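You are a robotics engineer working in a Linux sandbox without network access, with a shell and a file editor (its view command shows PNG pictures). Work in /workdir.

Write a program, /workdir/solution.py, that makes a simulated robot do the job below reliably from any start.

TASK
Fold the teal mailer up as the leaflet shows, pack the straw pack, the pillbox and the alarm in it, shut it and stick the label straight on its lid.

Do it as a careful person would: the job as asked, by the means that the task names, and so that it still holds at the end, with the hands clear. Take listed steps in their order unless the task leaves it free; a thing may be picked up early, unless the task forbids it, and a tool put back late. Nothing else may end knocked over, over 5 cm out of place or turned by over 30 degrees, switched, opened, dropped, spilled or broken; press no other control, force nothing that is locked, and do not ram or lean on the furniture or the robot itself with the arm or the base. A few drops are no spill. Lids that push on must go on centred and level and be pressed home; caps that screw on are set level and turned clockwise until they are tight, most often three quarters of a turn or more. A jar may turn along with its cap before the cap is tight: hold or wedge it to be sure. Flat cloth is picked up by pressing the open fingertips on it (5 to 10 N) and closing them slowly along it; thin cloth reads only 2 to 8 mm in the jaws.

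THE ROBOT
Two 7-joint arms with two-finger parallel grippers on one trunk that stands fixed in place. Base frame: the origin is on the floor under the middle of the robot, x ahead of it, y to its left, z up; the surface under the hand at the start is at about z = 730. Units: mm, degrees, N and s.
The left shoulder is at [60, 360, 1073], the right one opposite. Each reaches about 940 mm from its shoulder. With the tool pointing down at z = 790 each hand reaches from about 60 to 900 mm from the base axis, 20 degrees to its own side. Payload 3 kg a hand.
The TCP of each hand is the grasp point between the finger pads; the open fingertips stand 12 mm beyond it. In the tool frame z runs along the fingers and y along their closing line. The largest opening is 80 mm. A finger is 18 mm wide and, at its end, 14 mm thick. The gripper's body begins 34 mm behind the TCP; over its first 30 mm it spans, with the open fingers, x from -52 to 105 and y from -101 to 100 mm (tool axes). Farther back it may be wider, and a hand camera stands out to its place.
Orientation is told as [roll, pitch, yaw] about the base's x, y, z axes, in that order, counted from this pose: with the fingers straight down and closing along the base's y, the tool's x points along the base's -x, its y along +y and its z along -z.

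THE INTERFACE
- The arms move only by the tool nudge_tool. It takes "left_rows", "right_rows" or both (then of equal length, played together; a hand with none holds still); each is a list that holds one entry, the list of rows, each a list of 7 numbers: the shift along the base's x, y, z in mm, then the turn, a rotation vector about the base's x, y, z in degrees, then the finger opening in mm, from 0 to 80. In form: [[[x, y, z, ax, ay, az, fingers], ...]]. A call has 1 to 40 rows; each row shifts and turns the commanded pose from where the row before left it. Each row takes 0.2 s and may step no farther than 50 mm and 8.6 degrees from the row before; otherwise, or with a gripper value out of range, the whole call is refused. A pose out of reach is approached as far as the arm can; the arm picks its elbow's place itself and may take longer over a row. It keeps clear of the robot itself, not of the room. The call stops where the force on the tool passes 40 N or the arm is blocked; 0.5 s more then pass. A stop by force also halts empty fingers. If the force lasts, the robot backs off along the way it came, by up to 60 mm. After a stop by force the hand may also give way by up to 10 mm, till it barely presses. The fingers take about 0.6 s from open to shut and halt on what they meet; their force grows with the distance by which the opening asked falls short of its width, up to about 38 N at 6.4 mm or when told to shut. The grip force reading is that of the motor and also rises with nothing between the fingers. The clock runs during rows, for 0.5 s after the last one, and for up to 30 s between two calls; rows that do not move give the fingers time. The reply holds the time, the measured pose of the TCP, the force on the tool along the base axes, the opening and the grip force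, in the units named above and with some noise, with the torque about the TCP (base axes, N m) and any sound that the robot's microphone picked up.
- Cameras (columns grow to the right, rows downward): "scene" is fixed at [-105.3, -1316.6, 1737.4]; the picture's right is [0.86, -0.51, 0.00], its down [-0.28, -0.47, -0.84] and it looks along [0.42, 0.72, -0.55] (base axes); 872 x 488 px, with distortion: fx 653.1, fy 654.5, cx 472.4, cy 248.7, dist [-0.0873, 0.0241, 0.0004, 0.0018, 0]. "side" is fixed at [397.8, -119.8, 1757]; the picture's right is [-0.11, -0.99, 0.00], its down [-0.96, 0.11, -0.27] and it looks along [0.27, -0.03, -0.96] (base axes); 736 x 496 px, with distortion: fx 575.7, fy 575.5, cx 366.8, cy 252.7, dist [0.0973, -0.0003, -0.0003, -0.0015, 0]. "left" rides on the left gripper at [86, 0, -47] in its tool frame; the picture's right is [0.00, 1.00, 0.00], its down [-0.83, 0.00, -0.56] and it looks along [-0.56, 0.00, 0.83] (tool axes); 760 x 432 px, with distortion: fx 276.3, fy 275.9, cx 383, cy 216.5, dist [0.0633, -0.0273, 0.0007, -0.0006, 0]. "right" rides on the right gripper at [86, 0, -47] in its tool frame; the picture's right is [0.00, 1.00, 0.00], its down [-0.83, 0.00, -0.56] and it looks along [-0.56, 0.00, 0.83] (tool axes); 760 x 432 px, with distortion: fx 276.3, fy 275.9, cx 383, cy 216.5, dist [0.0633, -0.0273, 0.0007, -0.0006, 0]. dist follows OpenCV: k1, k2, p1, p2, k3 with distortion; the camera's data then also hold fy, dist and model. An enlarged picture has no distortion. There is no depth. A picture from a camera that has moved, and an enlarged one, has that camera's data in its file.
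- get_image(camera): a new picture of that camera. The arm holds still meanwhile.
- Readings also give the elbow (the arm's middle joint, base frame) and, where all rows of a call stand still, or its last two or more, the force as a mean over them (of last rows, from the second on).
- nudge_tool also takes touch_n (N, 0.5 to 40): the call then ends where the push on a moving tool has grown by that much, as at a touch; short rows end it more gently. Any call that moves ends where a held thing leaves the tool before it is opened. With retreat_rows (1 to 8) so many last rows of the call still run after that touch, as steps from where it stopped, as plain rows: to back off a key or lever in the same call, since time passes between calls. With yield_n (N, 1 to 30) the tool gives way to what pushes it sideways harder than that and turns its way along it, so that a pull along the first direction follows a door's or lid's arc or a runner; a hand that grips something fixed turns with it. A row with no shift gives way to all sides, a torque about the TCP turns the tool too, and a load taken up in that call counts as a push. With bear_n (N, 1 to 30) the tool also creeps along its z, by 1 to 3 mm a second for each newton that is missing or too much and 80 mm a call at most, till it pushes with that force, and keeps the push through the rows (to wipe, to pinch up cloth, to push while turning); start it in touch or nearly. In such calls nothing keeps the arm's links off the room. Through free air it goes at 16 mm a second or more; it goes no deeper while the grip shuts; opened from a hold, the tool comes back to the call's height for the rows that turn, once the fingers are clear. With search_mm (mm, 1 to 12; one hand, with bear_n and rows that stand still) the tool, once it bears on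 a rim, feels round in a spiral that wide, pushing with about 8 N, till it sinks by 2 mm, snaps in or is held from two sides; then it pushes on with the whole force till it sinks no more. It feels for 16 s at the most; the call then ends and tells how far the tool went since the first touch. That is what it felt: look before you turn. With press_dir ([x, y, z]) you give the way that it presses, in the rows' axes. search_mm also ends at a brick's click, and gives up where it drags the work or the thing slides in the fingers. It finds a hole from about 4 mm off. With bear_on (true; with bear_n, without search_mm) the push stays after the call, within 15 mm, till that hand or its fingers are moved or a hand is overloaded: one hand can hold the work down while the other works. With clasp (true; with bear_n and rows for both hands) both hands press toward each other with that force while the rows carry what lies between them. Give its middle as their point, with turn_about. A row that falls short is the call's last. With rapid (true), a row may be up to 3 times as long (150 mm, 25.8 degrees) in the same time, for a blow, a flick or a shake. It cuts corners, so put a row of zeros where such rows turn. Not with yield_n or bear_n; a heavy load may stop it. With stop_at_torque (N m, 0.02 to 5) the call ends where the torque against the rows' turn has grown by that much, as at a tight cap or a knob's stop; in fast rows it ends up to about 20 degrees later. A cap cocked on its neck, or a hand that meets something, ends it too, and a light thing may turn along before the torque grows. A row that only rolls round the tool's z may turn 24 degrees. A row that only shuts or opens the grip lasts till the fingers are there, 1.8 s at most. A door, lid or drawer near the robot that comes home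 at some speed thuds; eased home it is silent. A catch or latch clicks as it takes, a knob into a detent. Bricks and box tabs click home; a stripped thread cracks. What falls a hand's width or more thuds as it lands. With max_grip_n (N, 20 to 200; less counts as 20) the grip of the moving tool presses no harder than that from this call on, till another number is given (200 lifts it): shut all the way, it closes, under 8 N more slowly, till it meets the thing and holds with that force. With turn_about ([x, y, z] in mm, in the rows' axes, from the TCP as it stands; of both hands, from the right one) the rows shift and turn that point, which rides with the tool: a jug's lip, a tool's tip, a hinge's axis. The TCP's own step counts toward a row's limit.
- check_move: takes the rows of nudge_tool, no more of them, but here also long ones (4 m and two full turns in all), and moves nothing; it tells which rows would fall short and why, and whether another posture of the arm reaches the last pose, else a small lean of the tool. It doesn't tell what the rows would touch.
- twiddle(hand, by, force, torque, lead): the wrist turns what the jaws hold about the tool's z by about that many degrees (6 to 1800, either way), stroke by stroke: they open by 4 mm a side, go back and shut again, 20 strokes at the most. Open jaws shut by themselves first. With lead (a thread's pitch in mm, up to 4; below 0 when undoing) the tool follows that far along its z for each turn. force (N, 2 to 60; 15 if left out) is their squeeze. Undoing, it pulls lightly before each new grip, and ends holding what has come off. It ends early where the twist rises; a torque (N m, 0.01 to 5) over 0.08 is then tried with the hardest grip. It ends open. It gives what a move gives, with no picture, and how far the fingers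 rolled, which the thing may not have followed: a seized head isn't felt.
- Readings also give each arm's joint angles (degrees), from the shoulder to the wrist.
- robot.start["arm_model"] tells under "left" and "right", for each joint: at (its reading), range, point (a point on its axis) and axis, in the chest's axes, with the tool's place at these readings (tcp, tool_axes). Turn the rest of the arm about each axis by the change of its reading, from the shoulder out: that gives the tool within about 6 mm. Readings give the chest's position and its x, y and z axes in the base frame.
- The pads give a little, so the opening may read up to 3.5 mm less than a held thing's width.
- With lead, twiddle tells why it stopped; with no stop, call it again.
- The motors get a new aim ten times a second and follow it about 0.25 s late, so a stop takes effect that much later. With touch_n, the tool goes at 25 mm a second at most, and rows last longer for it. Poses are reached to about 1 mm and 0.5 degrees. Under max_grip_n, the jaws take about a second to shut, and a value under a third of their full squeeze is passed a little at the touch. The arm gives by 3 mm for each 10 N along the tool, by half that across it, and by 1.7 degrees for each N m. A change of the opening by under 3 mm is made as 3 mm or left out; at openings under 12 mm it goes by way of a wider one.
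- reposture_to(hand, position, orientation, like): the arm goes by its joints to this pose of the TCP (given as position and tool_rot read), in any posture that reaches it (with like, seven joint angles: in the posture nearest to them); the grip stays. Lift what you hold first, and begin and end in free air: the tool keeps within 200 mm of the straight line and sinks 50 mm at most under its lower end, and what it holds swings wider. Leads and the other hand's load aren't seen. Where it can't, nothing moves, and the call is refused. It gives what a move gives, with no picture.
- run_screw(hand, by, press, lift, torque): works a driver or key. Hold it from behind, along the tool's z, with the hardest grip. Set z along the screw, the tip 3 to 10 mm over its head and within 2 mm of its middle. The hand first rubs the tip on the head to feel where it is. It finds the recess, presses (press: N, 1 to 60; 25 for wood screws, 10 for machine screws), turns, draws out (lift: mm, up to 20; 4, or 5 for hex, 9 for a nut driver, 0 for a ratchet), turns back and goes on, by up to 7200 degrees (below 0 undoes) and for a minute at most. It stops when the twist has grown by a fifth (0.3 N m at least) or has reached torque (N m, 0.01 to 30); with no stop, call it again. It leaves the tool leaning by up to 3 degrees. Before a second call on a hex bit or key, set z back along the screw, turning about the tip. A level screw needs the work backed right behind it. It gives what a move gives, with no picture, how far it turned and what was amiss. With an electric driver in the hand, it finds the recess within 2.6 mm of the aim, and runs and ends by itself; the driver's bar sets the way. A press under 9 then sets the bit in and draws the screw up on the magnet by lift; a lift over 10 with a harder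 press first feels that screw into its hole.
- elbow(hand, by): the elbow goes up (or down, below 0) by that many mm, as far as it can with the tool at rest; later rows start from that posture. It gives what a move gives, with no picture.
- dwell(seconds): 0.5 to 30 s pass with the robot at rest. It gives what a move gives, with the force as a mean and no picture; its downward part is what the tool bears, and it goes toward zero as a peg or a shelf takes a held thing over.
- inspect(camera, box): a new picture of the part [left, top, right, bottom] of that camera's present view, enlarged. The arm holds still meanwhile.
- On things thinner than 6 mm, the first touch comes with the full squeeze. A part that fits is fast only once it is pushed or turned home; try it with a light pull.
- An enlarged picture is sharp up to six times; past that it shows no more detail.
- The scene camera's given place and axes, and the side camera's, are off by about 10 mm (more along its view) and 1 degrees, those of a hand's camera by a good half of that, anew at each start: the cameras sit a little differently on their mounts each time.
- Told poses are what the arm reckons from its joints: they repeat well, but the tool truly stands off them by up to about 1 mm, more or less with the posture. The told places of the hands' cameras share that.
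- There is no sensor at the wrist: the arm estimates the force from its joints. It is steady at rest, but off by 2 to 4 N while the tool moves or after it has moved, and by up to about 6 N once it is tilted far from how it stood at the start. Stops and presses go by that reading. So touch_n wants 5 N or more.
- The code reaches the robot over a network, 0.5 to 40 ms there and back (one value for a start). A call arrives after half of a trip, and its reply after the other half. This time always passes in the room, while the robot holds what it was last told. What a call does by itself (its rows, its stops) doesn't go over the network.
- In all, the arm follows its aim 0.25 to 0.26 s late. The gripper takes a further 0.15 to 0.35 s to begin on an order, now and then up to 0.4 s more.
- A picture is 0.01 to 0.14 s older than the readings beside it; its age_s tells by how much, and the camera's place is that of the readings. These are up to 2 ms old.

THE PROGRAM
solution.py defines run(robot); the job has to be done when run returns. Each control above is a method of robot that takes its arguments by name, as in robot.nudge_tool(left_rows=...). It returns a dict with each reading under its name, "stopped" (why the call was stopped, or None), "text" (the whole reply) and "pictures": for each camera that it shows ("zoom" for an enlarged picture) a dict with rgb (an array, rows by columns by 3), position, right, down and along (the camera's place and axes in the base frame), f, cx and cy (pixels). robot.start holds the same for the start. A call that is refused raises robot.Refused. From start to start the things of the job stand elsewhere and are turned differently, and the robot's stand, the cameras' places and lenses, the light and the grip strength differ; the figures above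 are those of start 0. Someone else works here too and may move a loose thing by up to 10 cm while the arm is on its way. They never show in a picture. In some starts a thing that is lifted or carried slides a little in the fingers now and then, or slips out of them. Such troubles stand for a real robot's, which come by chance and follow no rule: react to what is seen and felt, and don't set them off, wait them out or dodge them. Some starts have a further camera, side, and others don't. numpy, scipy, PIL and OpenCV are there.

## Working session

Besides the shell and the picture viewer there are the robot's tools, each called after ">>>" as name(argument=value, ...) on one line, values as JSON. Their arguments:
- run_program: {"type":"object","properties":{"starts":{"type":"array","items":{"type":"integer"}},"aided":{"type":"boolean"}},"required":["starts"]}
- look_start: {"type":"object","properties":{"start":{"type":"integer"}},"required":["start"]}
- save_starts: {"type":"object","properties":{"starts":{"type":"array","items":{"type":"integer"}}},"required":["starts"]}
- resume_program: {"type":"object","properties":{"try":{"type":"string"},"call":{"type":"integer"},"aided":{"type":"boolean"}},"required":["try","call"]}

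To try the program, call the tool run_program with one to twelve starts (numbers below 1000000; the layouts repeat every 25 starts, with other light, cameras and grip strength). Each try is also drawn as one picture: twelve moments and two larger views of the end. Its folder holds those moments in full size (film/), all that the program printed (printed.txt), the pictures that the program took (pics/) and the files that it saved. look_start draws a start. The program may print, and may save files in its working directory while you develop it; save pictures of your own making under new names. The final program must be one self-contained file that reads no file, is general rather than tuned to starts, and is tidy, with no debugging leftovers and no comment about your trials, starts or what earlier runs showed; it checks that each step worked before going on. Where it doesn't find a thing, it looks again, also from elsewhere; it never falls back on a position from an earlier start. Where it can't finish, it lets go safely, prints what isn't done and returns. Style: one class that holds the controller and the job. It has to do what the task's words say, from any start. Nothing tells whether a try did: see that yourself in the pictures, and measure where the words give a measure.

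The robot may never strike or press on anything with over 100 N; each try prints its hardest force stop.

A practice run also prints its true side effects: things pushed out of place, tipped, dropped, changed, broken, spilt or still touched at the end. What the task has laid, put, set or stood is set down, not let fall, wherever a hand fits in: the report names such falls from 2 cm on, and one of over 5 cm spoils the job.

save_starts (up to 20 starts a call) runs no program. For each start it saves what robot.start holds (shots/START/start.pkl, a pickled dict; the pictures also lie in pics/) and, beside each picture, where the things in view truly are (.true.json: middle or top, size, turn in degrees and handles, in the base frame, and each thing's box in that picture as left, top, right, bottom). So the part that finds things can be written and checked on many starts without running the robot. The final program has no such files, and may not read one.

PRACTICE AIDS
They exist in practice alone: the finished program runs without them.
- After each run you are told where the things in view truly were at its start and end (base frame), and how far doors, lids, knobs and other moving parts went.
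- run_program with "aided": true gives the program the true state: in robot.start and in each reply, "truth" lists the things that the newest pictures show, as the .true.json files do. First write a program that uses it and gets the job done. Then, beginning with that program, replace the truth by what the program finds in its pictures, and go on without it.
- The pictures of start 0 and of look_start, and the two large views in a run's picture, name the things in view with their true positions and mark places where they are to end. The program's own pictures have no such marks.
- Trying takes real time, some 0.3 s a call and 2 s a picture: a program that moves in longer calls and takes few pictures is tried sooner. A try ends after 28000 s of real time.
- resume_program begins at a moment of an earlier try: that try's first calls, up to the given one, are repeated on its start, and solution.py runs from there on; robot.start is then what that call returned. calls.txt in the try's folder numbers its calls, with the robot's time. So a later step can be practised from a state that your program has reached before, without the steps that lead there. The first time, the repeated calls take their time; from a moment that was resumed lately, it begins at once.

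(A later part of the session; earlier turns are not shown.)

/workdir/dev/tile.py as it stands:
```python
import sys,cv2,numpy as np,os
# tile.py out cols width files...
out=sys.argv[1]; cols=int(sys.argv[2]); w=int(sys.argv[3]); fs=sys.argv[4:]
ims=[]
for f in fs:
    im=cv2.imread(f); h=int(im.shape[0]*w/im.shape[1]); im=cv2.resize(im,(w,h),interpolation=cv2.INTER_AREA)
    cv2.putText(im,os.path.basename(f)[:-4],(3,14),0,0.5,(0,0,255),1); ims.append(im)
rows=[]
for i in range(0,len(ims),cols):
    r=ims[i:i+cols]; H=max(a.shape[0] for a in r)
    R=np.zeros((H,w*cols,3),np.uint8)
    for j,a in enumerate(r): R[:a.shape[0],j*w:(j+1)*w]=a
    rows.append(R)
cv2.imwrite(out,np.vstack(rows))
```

>>> run_program(starts=[2], aided=true)

```text
start 2: the program ran to its end; ended at 111 s after 36 calls; force stops 0; side effects: none; picture: runs/015_start2/film.png
truly, at the start (base frame, mm): teal mailer middle [550.0, -129.0, 731.0], turned -91.0 degrees; straw pack middle [551.0, 356.0, 738.0], turned 20.0 degrees; teal mailer inside top [554.0, -129.0, 733.0], turned -91.0 degrees; pillbox middle [744.0, 181.0, 738.0], turned -162.0 degrees; alarm middle [861.0, 8.0, 737.0], turned 115.0 degrees; label middle [613.0, -456.0, 805.0], turned -78.0 degrees; teal mailer right front ear middle [468.0, -241.0, 731.0], turned to -0.0 degrees (shut 90.0, open 0.0); teal mailer right outer wall middle [549.0, -254.0, 731.0], turned to -0.0 degrees (shut 90.0, open 0.0); teal mailer right wall top middle [549.0, -289.0, 731.0], turned to -0.0 degrees (shut 90.0, open 0.0); teal mailer right inner wall middle [549.0, -323.0, 731.0], turned to -0.0 degrees (shut 90.0, open 0.0); teal mailer front wall middle [468.0, -129.0, 731.0], turned to 0.0 degrees (shut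 90.0, open 0.0); teal mailer right back ear middle [631.0, -243.0, 731.0], turned to 0.0 degrees (shut 90.0, open 0.0); teal mailer left inner wall middle [552.0, 64.0, 731.0], turned to -0.0 degrees (shut 90.0, open 0.0); teal mailer left wall top middle [552.0, 31.0, 731.0], turned to -0.0 degrees (shut 90.0, open 0.0); teal mailer back wall middle [634.0, -130.0, 731.0], turned to -0.0 degrees (shut 90.0, open 0.0); teal mailer left outer wall middle [552.0, -4.0, 731.0], turned to -0.0 degrees (shut 90.0, open 0.0)
truly, at the end (base frame, mm): teal mailer middle [552.0, -129.0, 732.0], turned -90.0 degrees; straw pack middle [551.0, 356.0, 738.0], turned 20.0 degrees; teal mailer inside top [556.0, -129.0, 733.0], turned -90.0 degrees; pillbox middle [744.0, 181.0, 738.0], turned -162.0 degrees; alarm middle [861.0, 8.0, 737.0], turned 115.0 degrees; teal mailer right outer wall middle [551.0, -254.0, 732.0], turned to 0.0 degrees (shut 90.0, open 0.0); teal mailer back wall middle [635.0, -130.0, 732.0], turned to 0.0 degrees (shut 90.0, open 0.0); teal mailer right back ear middle [633.0, -242.0, 732.0], turned to 0.1 degrees (shut 90.0, open 0.0); teal mailer right wall top middle [551.0, -289.0, 732.0], turned to -0.0 degrees (shut 90.0, open 0.0); teal mailer front wall middle [469.0, -129.0, 732.0], turned to 0.0 degrees (shut 90.0, open 0.0); teal mailer right front ear middle [470.0, -241.0, 732.0], turned to 0.0 degrees (shut 90.0, open 0.0); teal mailer right inner wall middle [551.0, -323.0, 732.0], turned to -0.0 degrees (shut 90.0, open 0.0); teal mailer right lid wing middle [716.0, -236.0, 732.0], turned to 0.1 degrees (shut 90.0, open 0.0); teal mailer lid middle [717.0, -130.0, 732.0], turned to -0.0 degrees (shut 90.0, open 0.0); teal mailer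 left back ear middle [634.0, -17.0, 732.0], turned to 0.0 degrees (shut 90.0, open 0.0); teal mailer left outer wall middle [553.0, -4.0, 732.0], turned to 0.0 degrees (shut 90.0, open 0.0)
truly, parts that move: teal mailer right front ear turns from 90 (shut) to 0 (open) degrees: -0 at the start, -0 to -0 on the way, 0 at the end; teal mailer right outer wall turns from 90 (shut) to 0 (open) degrees: -0 at the start, -0 to -0 on the way, 0 at the end; teal mailer right wall top turns from 90 (shut) to 0 (open) degrees: -0 at the start, -0 to -0 on the way, -0 at the end; teal mailer right inner wall turns from 90 (shut) to 0 (open) degrees: -0 at the start, -0 to -0 on the way, -0 at the end; teal mailer front wall turns from 90 (shut) to 0 (open) degrees: 0 at the start, 0 to 0 on the way, 0 at the end; teal mailer right back ear turns from 90 (shut) to 0 (open) degrees: 0 at the start, 0 to 0.1 on the way, 0.1 at the end; teal mailer left inner wall turns from 90 (shut) to 0 (open) degrees: -0 at the start, -0 to -0 on the way, -0 at the end; teal mailer left wall top turns from 90 (shut) to 0 (open) degrees: -0 at the start, -0 to -0 on the way, -0 at the end
 8. ] F[-1.3 -3.8 16.4] [] [-0.3  0.7  2. ] -90.0 0 
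SHORT left  row 9 (row 9: the arm is stretched; short by 5.0 mm and 1.0 degrees)
SHORT left  row 1 (row 1: the arm is stretched; short by 21.0 mm and 4.0 degrees)
SHORT left  row 5 (row 5: the arm is stretched; short by 3.0 mm and 0.0 degrees)
SHORT left  row 3 (row 3: the arm is stretched; short by 4.0 mm and 0.0 degrees)
edge 14.8 l[-82.9 205.5 106.6] e[0. 0. 0.] F[ 0.2 -1.  -0.5] [0.1] [-0.3  0.7  2. ] -90.0 0 
SHORT left  row 3 (row 3: the arm is stretched; short by 6.0 mm and 1.0 degrees)
  fold 15.9 l[-83.  205.5 101.9] e[0. 0. 0.] F[ 1.  -1.6 -0.1] [0.1] [-0.3  0.7  2. ] -90.0 0 
SHORT left  row 1 (row 1: the arm is stretched; short by 4.0 mm and 0.0 degrees)
  fold 16.6 l[-83.2 205.  100.8] e[0. 0. 0.] F[ 0.4 -1.4 -1.3] [0.1] [-0.3  0.7  2. ] -90.0 0 
SHORT left  row 2 (row 2: the arm is stretched; short by 6.0 mm and 1.0 degrees)
  fold 17.6 l[-81.9 205.2  98.7] e[0. 0. 0.] F[-0.1 -1.4  0.1] [0.1] [-0.3  0.7  2. ] -90.0 0 
SHORT left  row 2 (row 2: the arm is stretched; short by 5.0 mm and 1.0 degrees)
  fold 18.5 l[-80.9 204.5  95.9] e[0. 0. 0.] F[ 1.9 -1.7 -0.6] [0.1] [-0.3  0.7  2. ] -90.0 0 
      left 
SHORT left  row 1 (row 1: the arm is stretched; short by 8.0 mm and 2.0 degrees)
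free 19.5 [0.1] [-0.3  0.7  2. ] -90.0 0 
hold 28.0 r[51.  18.   6.1] e[0.2 0.2 8. ] F[ 1.1 -5.4 22. ] [] [-0.6  0.2  1. ] -90.0 0 
SHORT left  row 2 (row 2: the arm would meet the other arm; short by 25.0 mm and 0.0 degrees)
SHORT left  row 1 (row 1: the arm would meet the other arm; short by 23.0 mm and 0.0 degrees)
edge 82.5 l[-104.8   58.5  148.7] e[-54.7 178.5 149. ] F[ 0.2 -2.  -0.1] [0.0] [-0.6  1.2  1. ] -90.0 0 
  fold 84.5 l[-105.    62.1  168.5] e[-54.9 179.  148.9] F[ 0.6 -1.5 -0.4] [0.0] [-0.6  1.2  1. ] -90.0 0 
  fold 86.8 l[-104.8   79.   190.8] e[-54.8 179.2 148.5] F[ 0.8 -0.8 -1.1] [0.0] [-0.6  1.2  1. ] -90.0 0 
  fold 89.1 l[-105.   106.5  200.5] e[-54.9 179.1 148.5] F[-0.5 -1.8 -1.3] [0.0] [-0.6  1.2  1. ] -90.0 0 
  fold 91.5 l[-104.9  134.9  197.8] e[-54.9 179.4 148.5] F[ 0.  -2.3 -0.1] [0.0] [-0.6  2.2  1. ] -90.0 0 
  fold 93.8 l[-105.6  156.4  183.4] e[-55.6 179.1 148.6] F[ 0.8 -1.7 -0.7] [0.0] [-0.6  2.2  1. ] -90.0 0 
  fold 95.1 l[-105.4  162.2  174.8] e[-55.3 178.7 148.5] F[ 1.  -1.9  0.1] [0.0] [-0.6  2.2  1. ] -90.0 0 
      left 
free 109.1 [0.0] [-0.6  2.2  1. ] -90.0 0 
      right f+/floor 0.1; f-/floor 0.1; f+/table 2.7; f-/table 2.8; f+/right outer wall 2.9; f-/back wall 4.0
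```

```bash
cd /workdir && ls && cat dev/lib.py
```

```text
dev
pics
runs
shots
solution.py
start0
import numpy as np, cv2, json
from scipy.spatial.transform import Rotation as Rot
R0=np.diag([-1.,1.,-1.])
def rpy(r=0,p=0,y=0): return Rot.from_euler('xyz',[r,p,y],degrees=True).as_matrix()@R0
def rv(v): return Rot.from_rotvec(np.array(v,float),degrees=True).as_matrix()
def logm(R): return Rot.from_matrix(R).as_rotvec(degrees=True)
class C:
    def __init__(s,robot):
        s.robot=robot; s.r=robot.start; s.truth={}
        s.note(robot.start)
        s.cmd={h:[s.pos(h),s.rot(h),min(80,max(0,s.r[h+'_gripper_width']))] for h in('left','right')}
    def note(s,r):
        if 'left_position' in r: s.r=r
        for t in r.get('truth') or []: s.truth[t['name']]=t
        return r
    def pos(s,h): return np.array(s.r[h+'_position'],float)
    def rot(s,h): return rpy(*s.r[h+'_tool_rot'])
    def force(s,h): return np.array(s.r[h+'_wrist_force'],float)
    def sync(s,h): s.cmd[h][0]=s.pos(h); s.cmd[h][1]=s.rot(h)
    def go(s,left=None,right=None,v=40,w=8,log=True,**kw):
        """each hand: list of (p,R,g) waypoints (None keeps); equal counts"""
        W={h:(x if isinstance(x,list) else [x]) for h,x in(('left',left),('right',right)) if x is not None}
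        n=len(next(iter(W.values()))); rows={h:[] for h in W}
        for i in range(n):
            seg={};k=1
            for h in W:
                p,R,g=W[h][i]; p0,Rr,g0=s.cmd[h]
                p=p0 if p is None else np.array(p,float); R=Rr if R is None else R; g=g0 if g is None else g
                d=p-p0; a=logm(R@Rr.T); seg[h]=(d,a,g); s.cmd[h]=[p,R,g]
                k=max(k,int(np.ceil(np.linalg.norm(d)/v-1e-6)),int(np.ceil(np.linalg.norm(a)/w-1e-6)))
            for h in W:
                d,a,g=seg[h]; rows[h]+=[[*map(float,d/k),*map(float,a/k),float(g)]]*k
        N=len(next(iter(rows.values())))
        for i in range(0,N,40):
            r=s.note(s.robot.nudge_tool(**{h+'_rows':[rows[h][i:i+40]] for h in W},**kw))
            short=[k for k in r if 'out of reach' in k]
            if short: print('SHORT',short[0][:5],r[short[0]][:150])
            if r['stopped'] or short:
                for h in W: s.sync(h)
                break
        if log: s.show(list(W))
        return r
    def show(s,hs=('left','right')):
        r=s.r
        print('t',r['t'],' | '.join(f"{h[0]} {r[h+'_position']} e{np.round(s.pos(h)-s.cmd[h][0],1).tolist()} {r[h+'_tool_rot']} F{r[h+'_wrist_force']} g{r[h+'_gripper_width']}" for h in hs),r['stopped'] or '',[l for l in r['text'].split('\n') if 'sound' in l or 'heard' in l] or '')
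    def pic(s,cam):
        return s.note(s.robot.get_image(camera=cam))['pictures'][cam]
    def zoom(s,cam,P,size):
        """enlarge round base point P, size mm wide"""
        c=s.robot.start['pictures'][cam] if cam in('side','scene') else None
        if c is None:
            R=s.rot(cam); c=dict(s.cam0(cam))
        d=np.array(P,float)-c['position']; z=d@c['along']; H,Wd=c['shape'] if 'shape' in c else c['rgb'].shape[:2]
        u=c['cx']+c['f']*(d@c['right'])/z; v=c['cy']+c['f']*(d@c['down'])/z; a=c['f']*size/z/2; b=a*H/Wd
        box=[int(max(0,u-a)),int(max(0,v-b)),int(min(Wd,u+a)),int(min(H,v+b))]
        return s.note(s.robot.inspect(camera=cam,box=box))['pictures']['zoom']
    def cam0(s,h):
        R=s.rot(h)
        return dict(position=s.pos(h)+R@[86,0,-47],right=R@[0,1,0],down=R@[-.8275,0,-.5615],along=R@[-.5615,0,.8275],f=276,cx=380,cy=216,shape=(432,760))
    def angles(s):
        print('   ',{n[12:]:t['now'] for n,t in s.truth.items() if 'now' in t},{k:s.truth['teal mailer'][k] for k in('centre','yaw','tilt')})
    def a(s,n): return s.truth['teal mailer '+n]['now']
np.set_printoptions(suppress=True,precision=1)
def ori(cam,lean=0,to=0):
    """mailer-frame tool orientation: camera side toward heading cam (deg from +X), hand leaning by lean toward heading to"""
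    t=np.radians(to)
    return rv(lean*np.array([-np.sin(t),np.cos(t),0]))@rv([0,0,cam-180])@R0
class B(C):
    def frame(s,x,y,yaw): s.O=np.array([x,y,730.]); s.M=rv([0,0,yaw])
    def tframe(s):
        t=s.truth['teal mailer']; s.frame(t['centre'][0],t['centre'][1],t['yaw'])
    def W(s,p,R,g=None,pt=(0,0,12.3)):
        """waypoint that puts tool point pt at mailer point p"""
        return (s.O+s.M@(np.array(p,float)-R@np.array(pt,float)),s.M@R,g)
    def loc(s,h,pt=(0,0,12.3)): return (s.pos(h)+s.rot(h)@np.array(pt,float)-s.O)@s.M
    def st(s,tag,hs='',names=()):
        t=s.truth['teal mailer']; H={'l':'left','r':'right'}
        print(tag,s.r['t'],*[f"{h}{s.loc(H[h])} e{(s.pos(H[h])-s.cmd[H[h]][0])@s.M} F{s.force(H[h])@s.M}" for h in hs],[s.a(n) for n in names],(np.array(t['centre'])-s.O)@s.M,t['yaw'],t['tilt'],s.r['stopped'] or '')
    def m(s,left=None,right=None,**k):
        r=s.go(left=left,right=right,log=False,**k)
        if r['stopped']: print('STOP',r['stopped'][:200])
        for l in r['text'].split('\n'):
            if not l.startswith(('t:','left','right','chest','stop')): print('  >>',l[:200])
        return r
    def wait(s,t): s.note(s.robot.dwell(seconds=t))
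    def check(s,left=None,right=None):
        rows={}
        for h,ws in(('left',left),('right',right)):
            if ws is None: continue
            p0,R0_,g0=s.cmd[h]; rr=[]
            for p,R,g in ws:
                rr.append([*map(float,p-p0),*map(float,logm(R@R0_.T)),float(g0 if g is None else g)]); p0,R0_=p,R
            rows[h+'_rows']=[rr]
        return s.robot.check_move(**rows)['text']
    def A(s): return {n[12:]:t['now'] for n,t in s.truth.items() if 'now' in t}
    def mp(s,h): return ((s.pos(h)-s.O)@s.M,s.M.T@s.rot(h),s.r[h+'_gripper_width'])
    def rep(s,h,tag='',lim=5):
        import model; model.report('     '+tag+' '+h,s.mp(h),s.A(),s.mp('left' if h=='right' else 'right'),lim)
    def fine(s):
        """mailer frame from all flat hinge pivots"""
        t=s.truth; m=t['teal mailer']; K={'front wall':(0,-51.5),'back wall':(0,51.5),'left outer wall':(-93.3,0),'right outer wall':(93.3,0)}
        a=[(0,0)]+[v for k,v in K.items() if 'teal mailer '+k in t]; b=[m['centre'][:2]]+[t['teal mailer '+k]['pivot'][:2] for k in K if 'teal mailer '+k in t]
        a=np.array(a,float)@[1,1j]; b=np.array(b,float)@[1,1j]; y=np.degrees(np.angle(((b-b.mean())*np.conj(a-a.mean())).sum())); y=m['yaw']+np.clip((y-m['yaw']+180)%360-180,-.5,.5)
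        o=b.mean()-a.mean()*np.exp(1j*np.radians(y)); s.frame(o.real,o.imag,y)
def low(R,g):
    """lowest fingertip corner (tool frame) for orientation R"""
    q=np.array([(x,y,12.3) for x in(-9,9) for y in(-g/2-14,g/2+14)]); z=(q@R.T)[:,2]; return q[z<z.min()+.3].mean(0)
def cs(a): return np.cos(np.radians(a)),np.sin(np.radians(a))
```

```bash
cd /workdir && cat dev/model.py dev/seq.py solution.py; ls runs start0/pics
```

```text
import numpy as np, cv2
from scipy.spatial import ConvexHull
from scipy.spatial.transform import Rotation as Rot
def mir(p): return p+[(-x,y) for x,y in p[::-1]]
def miry(p): return p+[(x,-y) for x,y in p[::-1]]
PAN={'floor':(None,None,None,[(-93.3,-51.5),(93.3,-51.5),(93.3,51.5),(-93.3,51.5)]),
 'front wall':('floor',(0,-51.5),(0,-1),mir([(0,-103.4),(7,-106),(12,-114),(90,-114),(90,-51.5)])),
 'back wall':('floor',(0,51.5),(0,1),mir([(90,51.5),(90,114.5)])),
 'lid':('back wall',(0,114.5),(0,1),mir([(82.5,114.5),(82.5,214.4)])),
 'tuck flap':('lid',(0,214.4),(0,1),mir([(77.4,214.4),(77.5,248),(76,257),(70.5,265),(64,269.5),(56,271.3)]))}
EAR=[(90,55),(133.5,54.8),(137.5,59),(137.3,96.5),(112.5,111),(90,112.3)]
for n,s in(('left',-1),('right',1)):
    f=lambda p,k=1:[(s*x,k*y) for x,y in p]
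    PAN[n+' front ear']=('front wall',(s*90,0),(s,0),f(EAR,-1)); PAN[n+' back ear']=('back wall',(s*90,0),(s,0),f(EAR))
    PAN[n+' outer wall']=('floor',(s*93.3,0),(s,0),f(miry([(93.3,53),(156.3,53)])))
    PAN[n+' wall top']=(n+' outer wall',(s*156.3,0),(s,0),f(miry([(156.3,49),(163,48.6)])))
    PAN[n+' inner wall']=(n+' wall top',(s*163,0),(s,0),f(miry([(163,48.6),(224.2,45.5),(224.2,10.7),(227.4,7.7)])))
    PAN[n+' lid wing']=('lid',(s*82,0),(s,0),f([(82,118),(91,118.8),(98.5,121.5),(109,128),(121,139.3),(128.5,148.5),(136,160),(136,189),(82,208.7)]))
def samp(poly):
    p=np.array(poly,float); q=[]
    for a,b in zip(p,np.roll(p,-1,0)): q+=list(np.linspace(a,b,int(np.linalg.norm(b-a)/2)+2))
    lo,hi=p.min(0),p.max(0); c=p.astype('f4')
    q+=[(x,y) for x in np.arange(lo[0],hi[0],3) for y in np.arange(lo[1],hi[1],3) if cv2.pointPolygonTest(c,(float(x),float(y)),False)>0]
    q=np.array(q); return np.vstack([np.c_[q,np.full(len(q),z)] for z in(0,2.7)])
PTS={n:samp(v[3]) for n,v in PAN.items()}
def fk(A):
    T={}
    for n,(par,h,o,_) in PAN.items():
        if par is None: T[n]=(np.eye(3),np.zeros(3)); continue
        R=Rot.from_rotvec(np.cross([*o,0],[0,0,1])*A.get(n,0),degrees=True).as_matrix(); h=np.array([*h,1.35]); Rp,tp=T[par]
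        T[n]=(Rp@R,Rp@(h-R@h)+tp)
    return T
def sym(p): return [(a*x,b*y,z) for x,y,z in p for a in(1,-1) for b in(1,-1)]
def parts(g):
    P={'body':sym([(15,95,-34),(20,101,-48),(22,101,-90),(31,30,-100),(20,95,-112)]),
       'nbox':[(x,y,z) for x in(-29,-52) for y in(-14,14) for z in(-45,-90)],
       'cam':[(x,y,z) for x,z in((101,-43),(75,-60),(114,-66),(90,-88)) for y in(-17,17)],
       'stalk':[(x,y,z) for x,z in((82,-70),(86,-82),(28,-92),(30,-104)) for y in(-8,8)],
       'wrist':[(46*np.cos(a),46*np.sin(a),z) for a in np.arange(0,6.28,.52) for z in(-105,-260)]}
    for s in(1,-1): P['f+' if s>0 else 'f-']=[(a*x,s*(g/2+y),z) for x,y,z in((9,0,12.3),(9,14,12.3),(10.5,26,-24),(10.5,26,-40),(10.5,11,-40),(9,0,-8)) for a in(1,-1)]
    return {k:np.array(v,float) for k,v in P.items()}
def dense(v):
    h=ConvexHull(v); q=[]
    for s in h.simplices:
        for i,j in((0,1),(1,2),(0,2)): q+=list(np.linspace(v[s[i]],v[s[j]],int(np.linalg.norm(v[s[i]]-v[s[j]])/4)+2))
    return np.array(q)
_c={}
def hand(g):
    g=round(g)
    if g not in _c: _c[g]={k:(v,ConvexHull(v).equations,dense(v)) for k,v in parts(g).items()}
    return _c[g]
def clear(pose,A,other=None):
    """pose=(tcp,R,g) in the mailer frame -> {(part,panel):gap}"""
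    p,R,g=pose; H=hand(g); T=fk(A); out={}
    for n,(Rp,tp) in T.items():
        q=(PTS[n]@Rp.T+tp-p)@R
        for k,(v,E,_) in H.items(): out[k,n]=(q@E[:,:3].T+E[:,3]).max(1).min()
    for k,(v,E,_) in H.items(): out[k,'table']=(v@R.T+p)[:,2].min()
    if other is not None:
        for k2,(_,_,d) in hand(other[2]).items():
            q=(d@other[1].T+other[0]-p)@R
            for k,(v,E,_) in H.items(): out[k,'other '+k2]=(q@E[:,:3].T+E[:,3]).max(1).min()
    return out
def report(tag,pose,A,other=None,lim=6):
    o=clear(pose,A,other); print(tag,'; '.join(f'{a}/{b} {v:.1f}' for (a,b),v in sorted(o.items(),key=lambda kv:kv[1]) if v<lim))
def draw(A,poses,az=-60,el=25,size=420,scale=1.0,centre=(0,0,70)):
    a,e=np.radians([az,el]); v=np.array([np.cos(a)*np.cos(e),np.sin(a)*np.cos(e),np.sin(e)]); r=np.array([-np.sin(a),np.cos(a),0]); u=np.cross(v,r)
    im=np.full((size,size,3),255,np.uint8); pr=lambda q:np.c_[size/2+scale*((q-centre)@r),size/2-scale*((q-centre)@u)].astype(np.int32)
    F=[]
    for n,(Rp,tp) in fk(A).items():
        q=np.c_[PAN[n][3],np.full(len(PAN[n][3]),1.35)]@Rp.T+tp; F.append((q.mean(0)@v,pr(q),(150,150,40)))
    for p,R,g in poses:
        for k,(q,_,_) in hand(g).items(): q=q@R.T+p; F.append((q.mean(0)@v,cv2.convexHull(pr(q))[:,0],(60,60,200) if k[0]=='f' else(170,170,170)))
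    for _,q,c in sorted(F,key=lambda f:f[0]):
        o=im.copy(); cv2.fillPoly(o,[q],c); im=cv2.addWeighted(im,.45,o,.55,0); cv2.polylines(im,[q],True,(0,0,0),1)
    return im
from lib import *
def press(c,h,p,R,g,depth=8,up=60):
    pt=low(R,g); p=np.array(p,float)
    c.m(**{h:[c.W(p+[0,0,up],R,g,pt),c.W(p+[0,0,3],R,g,pt)]},v=25); c.m(**{h:c.W(p-[0,0,depth],R,g,pt)},v=1.2)
def up(c,h,d=80,v=25): c.m(**{h:(c.pos(h)+[0,0,d],None,None)},v=v)
def edgefold(c,h,hinge,o,L,R,g,amax,name,hold=0):
    """finger x-side against the edge; o = outward direction"""
    o=np.array([*o,0.]); Z=np.array([0,0,1.]); H=np.array([*hinge,0.]); pt=(-9*np.sign(R[:,0]@o),0,12.3)
    Wp=lambda r,z:c.W(H+o*r+Z*z,R,g,pt)
    c.m(**{h:[Wp(L+7,60),Wp(L+7,3)]},v=25); c.m(**{h:Wp(L+7,-0.3)},v=1); c.m(**{h:Wp(L-3,-0.3)},v=2); c.st('edge',h[0],[name])
    path=[]
    for a in (5,10,20,30,40,50,60,70,80,90):
        C,S=cs(a); r=L-np.interp(a,[0,40,90],[3,3,0]); d=np.interp(a,[0,35,90],[1.5,2.5,12])
        path.append(Wp(r*C+1.35*S,1.35+r*S-d))
    for a in [a for a in(100,110,120,130,140,146,152) if a<=amax]:
        C,S=cs(a); r=L-12; path.append(Wp(r*C+1.35*S,1.35+r*S-1.35*C))
    for k in range(0,len(path),3): c.m(**{h:path[k:k+3]},v=4); c.st('  fold',h[0],[name])
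    c.rep(h)
    if hold: c.wait(hold)
    c.m(**{h:[Wp(-15,L-10),Wp(45,L-5),Wp(45,L+40)]},v=12); c.st('free','',[name])
def s_flap(c):
    c.m(left=c.W((-200,0,150),ori(180),30),right=c.W((200,0,150),ori(0),80)); c.pic('side')
    press(c,'right',(68,165,2.7),ori(0,22,0),70); c.st('hold','r')
    c.m(left=c.W((-42,278,100),ori(-90),20))
    edgefold(c,'left',(-42,214.4),(0,1),57,ori(-90),20,110,'tuck flap')
    c.m(left=c.W((-120,100,150),ori(-90),20)); up(c,'right')
def s_front(c):
    c.fine()
    press(c,'right',(55,25,2.7),ori(60,22,60),50); c.st('hold','r')
    c.m(left=c.W((-50,-120,150),ori(-90),20))
    edgefold(c,'left',(-50,-51.5),(0,-1),62.5,ori(-90),20,152,'front wall',10); c.rep('right')
    up(c,'right',100)
import sys; sys.path.insert(0,'/workdir/dev')
from seq import *
def run(robot):
    c=B(robot); c.frame(550.3,-129.3,-90.5)
    s_flap(c); s_front(c); c.pic('scene')
runs:
003_start2
004_start2
005_start2
006_start2
007_start2
008_start2
009_start2
010_start2
011_start2
012_start2
013_start2
014_start2
015_start2

start0/pics:
000_left.json
000_left.png
000_right.json
000_right.png
000_scene.json
000_scene.png
000_side.json
000_side.png
```

View /workdir/start0/pics/000_side.png

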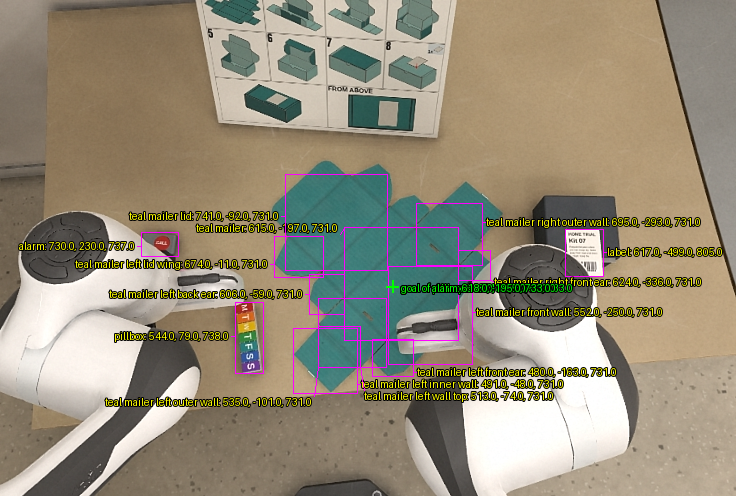

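View /workdir/start0/pics/000_scene.png

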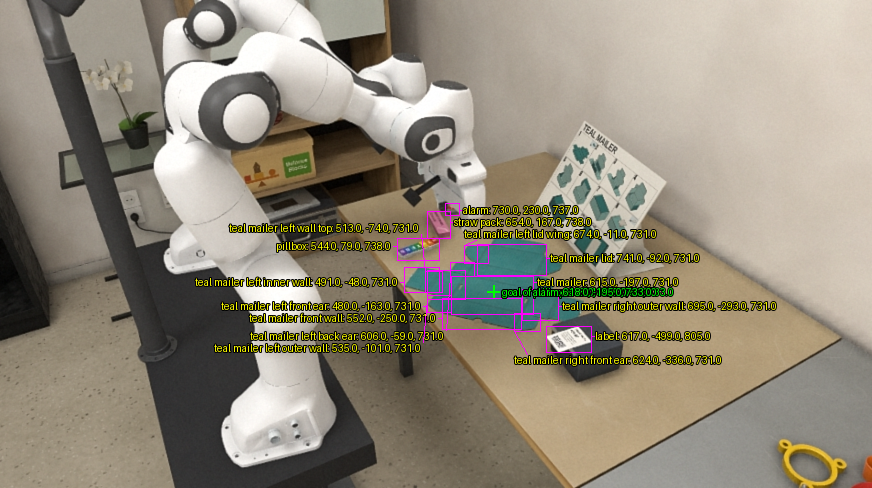

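```bash
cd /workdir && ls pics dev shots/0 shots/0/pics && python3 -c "
import json,glob
for s in range(25):
    T={}
    for f in glob.glob(f'shots/{s}/pics/*.true.json'):
        d=json.load(open(f))
        L=d if isinstance(d,list) else d.get('things',d)
        for t in L: T[t['name']]=t
    def p(n):
        t=T.get(n)
        if not t: return None
        c=t.get('centre') or t.get('top')
        return (round(c[0]),round(c[1]),round(t.get('yaw',0)))
    if s==0: print(list(T))
    print(s,*[p(n) for n in T if not n.startswith('teal mailer ')] if 0 else [p(n) for n in sorted(T) if not n.startswith('teal mailer ')])
"
```

```text
dev:
__pycache__
geo.py
lib.py
m.png
m2.png
model.py
mont.py
ortho.png
ortho.py
seq.py
summ.py
tile.py

pics:

shots/0:
pics
start.pkl

shots/0/pics:
000_left.json
000_left.png
000_left.true.json
000_right.json
000_right.png
000_right.true.json
000_scene.json
000_scene.png
000_scene.true.json
000_side.json
000_side.png
000_side.true.json
['teal mailer', 'straw pack', 'teal mailer inside', 'pillbox', 'alarm', 'label', 'teal mailer left lid wing', 'teal mailer left inner wall', 'teal mailer left back ear', 'teal mailer front wall', 'teal mailer left front ear', 'teal mailer left wall top', 'teal mailer left outer wall', 'teal mailer right front ear', 'teal mailer lid', 'teal mailer right outer wall']
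0 (730, 230, -99) (617, -499, -97) (544, 79, -176) (654, 167, -102) (615, -197, -50)
1 (572, 371, -153) (725, -372, -102) (807, 318, 124) (718, 434, -97) (587, 11, -77)
2 (861, 8, 115) (613, -456, -78) (744, 181, -162) (551, 356, 20) (550, -129, -91)
3 (725, 298, 0) (669, -275, -93) (712, -277, -93) (558, 292, -87) (687, 451, -169) (505, 33, -71)
4 (513, 139, 169) (605, -410, -98) (648, -416, -98) (662, 127, 164) (606, 267, 71) (434, -172, -78)
5 (636, 408, 0) (660, -339, -106) (749, 490, -140) (879, 338, -15) (583, 80, -106)
6 (385, 362, -114) (622, -354, -68) (693, 340, 52) (598, 343, -98) (420, -37, -94)
7 (525, 284, -1) (631, -442, -120) (715, 296, 106) (593, 173, -101) (451, -75, -94)
8 (682, 307, 148) (738, -353, -72) (678, 228, -9) (843, 367, 17) (585, -21, -127)
9 (411, 276, 27) (570, -351, -102) (612, -360, -102) (470, 439, -133) (633, 275, 94) (492, -24, -67)
10 (520, 407, 91) (815, -351, -69) (855, -335, -69) (901, 338, 41) (685, 277, 12) (584, 60, 38)
11 (846, 254, -127) (789, -319, -95) (552, 312, 36) (722, 229, 163) (584, -30, -89)
12 (618, 281, 10) (573, -445, -95) (616, -449, -95) (757, 207, 23) (502, 226, 155) (661, -107, 47)
13 (588, 453, -144) (709, -368, -95) (619, 270, -148) (755, 403, 114) (496, 11, -124)
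14 (536, 232, -85) (841, -440, -112) (787, 292, -89) (626, 282, -100) (599, -141, -115)
15 (606, 299, 109) (676, -501, -65) (705, 313, 95) (567, 152, -108) (604, -161, -55)
16 (468, 258, 141) (467, -302, -119) (505, -323, -119) (432, 360, 139) (494, 496, -2) (387, 33, -81)
17 (611, 102, 12) (529, -496, -121) (566, -518, -121) (647, 236, 92) (446, 132, -14) (469, -168, -135)
18 (449, 157, 142) (767, -469, -101) (700, 149, 67) (801, 202, -72) (597, -168, -60)
19 (470, 303, 95) (548, -455, -95) (591, -459, -95) (767, 230, 57) (620, 138, 83) (475, -145, -88)
20 (486, 324, 81) (599, -314, -87) (642, -312, -87) (632, 370, 141) (721, 231, 122) (516, -14, 7)
21 (646, 298, 99) (705, -344, -72) (817, 346, 18) (715, 138, 120) (473, -53, -96)
22 (581, 102, -9) (590, -566, -78) (700, 108, 149) (562, 284, -33) (668, -165, 165)
23 (478, 250, -132) (483, -383, -64) (522, -364, -64) (619, 284, 9) (528, 374, -150) (439, -27, -69)
24 (652, 134, -153) (634, -439, -120) (742, 23, 45) (498, 163, -94) (537, -168, -97)
```

```bash
cd /workdir && python3 -c "
import json,glob,pickle
d=pickle.load(open('shots/6/start.pkl','rb'))
print([k for k in d]); 
T={}
for f in glob.glob('shots/6/pics/*.true.json'):
    for t in json.load(open(f)): T[t['name']]=t
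for n in ['teal mailer','teal mailer inside','teal mailer lid','teal mailer tuck flap','teal mailer left inner wall','label','alarm','pillbox','straw pack']: print(T.get(n))
zs=[]
for s in range(25):
    for f in glob.glob(f'shots/{s}/pics/*.true.json'):
        L=[t for t in json.load(open(f)) if t['name']=='teal mailer']
        if L: zs.append(L[0]['centre'][2]); break
print(zs)
print(d['text'][:900] if 'text' in d else '')
"; ls runs/00*/pics | head -40
```

```text
['stopped', 'text', 't', 'left_position', 'left_tool_rot', 'left_wrist_force', 'left_ft_torque', 'left_gripper_width', 'left_grasp_force', 'left_joint angles', 'left_elbow', 'right_position', 'right_tool_rot', 'right_wrist_force', 'right_ft_torque', 'right_gripper_width', 'right_grasp_force', 'right_joint angles', 'right_elbow', 'chest position', 'chest axes', 'pictures', 'arm_model']
runs/003_start2/pics:
000_left.json
000_left.png
000_right.json
000_right.png
000_scene.json
000_scene.png
000_side.json
000_side.png
002_side.json
002_side.png
003_zoom.json
003_zoom.png
004_zoom.json
004_zoom.png
005_zoom.json
005_zoom.png
006_zoom.json
006_zoom.png

runs/004_start2/pics:
000_left.json
000_left.png
000_right.json
000_right.png
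000_scene.json
000_scene.png
000_side.json
000_side.png
002_zoom.json
002_zoom.png
003_zoom.json
003_zoom.png
004_zoom.json
004_zoom.png
005_zoom.json
005_zoom.png
006_zoom.json
006_zoom.png
007_zoom.jsonTraceback (most recent call last):
  File "<string>", line 7, in <module>
    for t in json.load(open(f)): T[t['name']]=t
                                   ~^^^^^^^^
TypeError: string indices must be integers, not 'str'
```

```bash
cd /workdir && cat > dev/tr.py <<'E'
import json,glob
def truth(s):
    T={}
    for f in sorted(glob.glob(f'/workdir/shots/{s}/pics/*.true.json')):
        d=json.load(open(f))
        for t in (d if isinstance(d,list) else d['things']): T[t['name']]=t
    return T
E
python3 -c "
import sys,json; sys.path.insert(0,'dev')
from tr import truth
print([k for k in json.load(open('shots/6/pics/000_side.true.json'))])
T=truth(6)
for n in ['teal mailer','teal mailer inside','teal mailer lid','teal mailer tuck flap','teal mailer left inner wall','label','alarm','pillbox','straw pack']: print(T.get(n))
print([truth(s)['teal mailer']['centre'][2] for s in range(25)])
"; python3 dev/tile.py dev/m.png 3 500 runs/003_start2/pics/003_zoom.png runs/003_start2/pics/004_zoom.png runs/003_start2/pics/005_zoom.png runs/003_start2/pics/006_zoom.png runs/004_start2/pics/002_zoom.png runs/004_start2/pics/003_zoom.png
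```

```text
['time_s', 'things']
{'name': 'teal mailer', 'centre': [420.0, -37.0, 731.0], 'size': [186.0, 103.0, 3.0], 'yaw': -94.0, 'tilt': 0, 'foot_top_z': [730.0, 733.0], 'box': [345, 195, 430, 267]}
{'name': 'teal mailer inside', 'top': [424.0, -38.0, 733.0], 'size': [142.0, 76.0], 'yaw': -94.0}
{'name': 'teal mailer lid', 'centre': [584.0, -48.0, 731.0], 'moves': 'turns', 'axis': [-0.06, -1.0, 0.0], 'pivot': [534.0, -45.0, 731.0], 'now': -0.0, 'shut_open': [90.0, 0.0], 'box': [309, 246, 387, 318]}
None
{'name': 'teal mailer left inner wall', 'centre': [432.0, 156.0, 731.0], 'handles': [[433.0, 179.0, 731.0]], 'moves': 'turns', 'axis': [1.0, -0.06, 0.0], 'pivot': [430.0, 125.0, 731.0], 'now': -0.0, 'shut_open': [90.0, 0.0], 'box': [430, 252, 473, 296]}
{'name': 'label', 'centre': [622.0, -354.0, 805.0], 'size': [55.0, 80.0, 0.0], 'yaw': -68.0, 'tilt': 0, 'foot_top_z': [805.0, 806.0], 'box': [212, 200, 245, 236]}
{'name': 'alarm', 'centre': [385.0, 362.0, 737.0], 'size': [62.0, 40.0, 15.0], 'yaw': -114.0, 'tilt': 0, 'foot_top_z': [730.0, 745.0], 'box': [526, 288, 556, 318]}
{'name': 'pillbox', 'centre': [693.0, 340.0, 738.0], 'size': [119.0, 32.0, 16.0], 'yaw': 52.0, 'tilt': 0, 'foot_top_z': [730.0, 746.0], 'box': [452, 385, 489, 447]}
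{'name': 'straw pack', 'centre': [598.0, 343.0, 738.0], 'size': [130.0, 36.0, 16.0], 'yaw': -98.0, 'tilt': 0, 'foot_top_z': [730.0, 746.0], 'box': [462, 351, 522, 405]}
[731.0, 731.0, 731.0, 731.0, 731.0, 731.0, 731.0, 731.0, 731.0, 731.0, 731.0, 731.0, 731.0, 731.0, 731.0, 731.0, 731.0, 731.0, 731.0, 731.0, 731.0, 731.0, 731.0, 731.0, 731.0]
```

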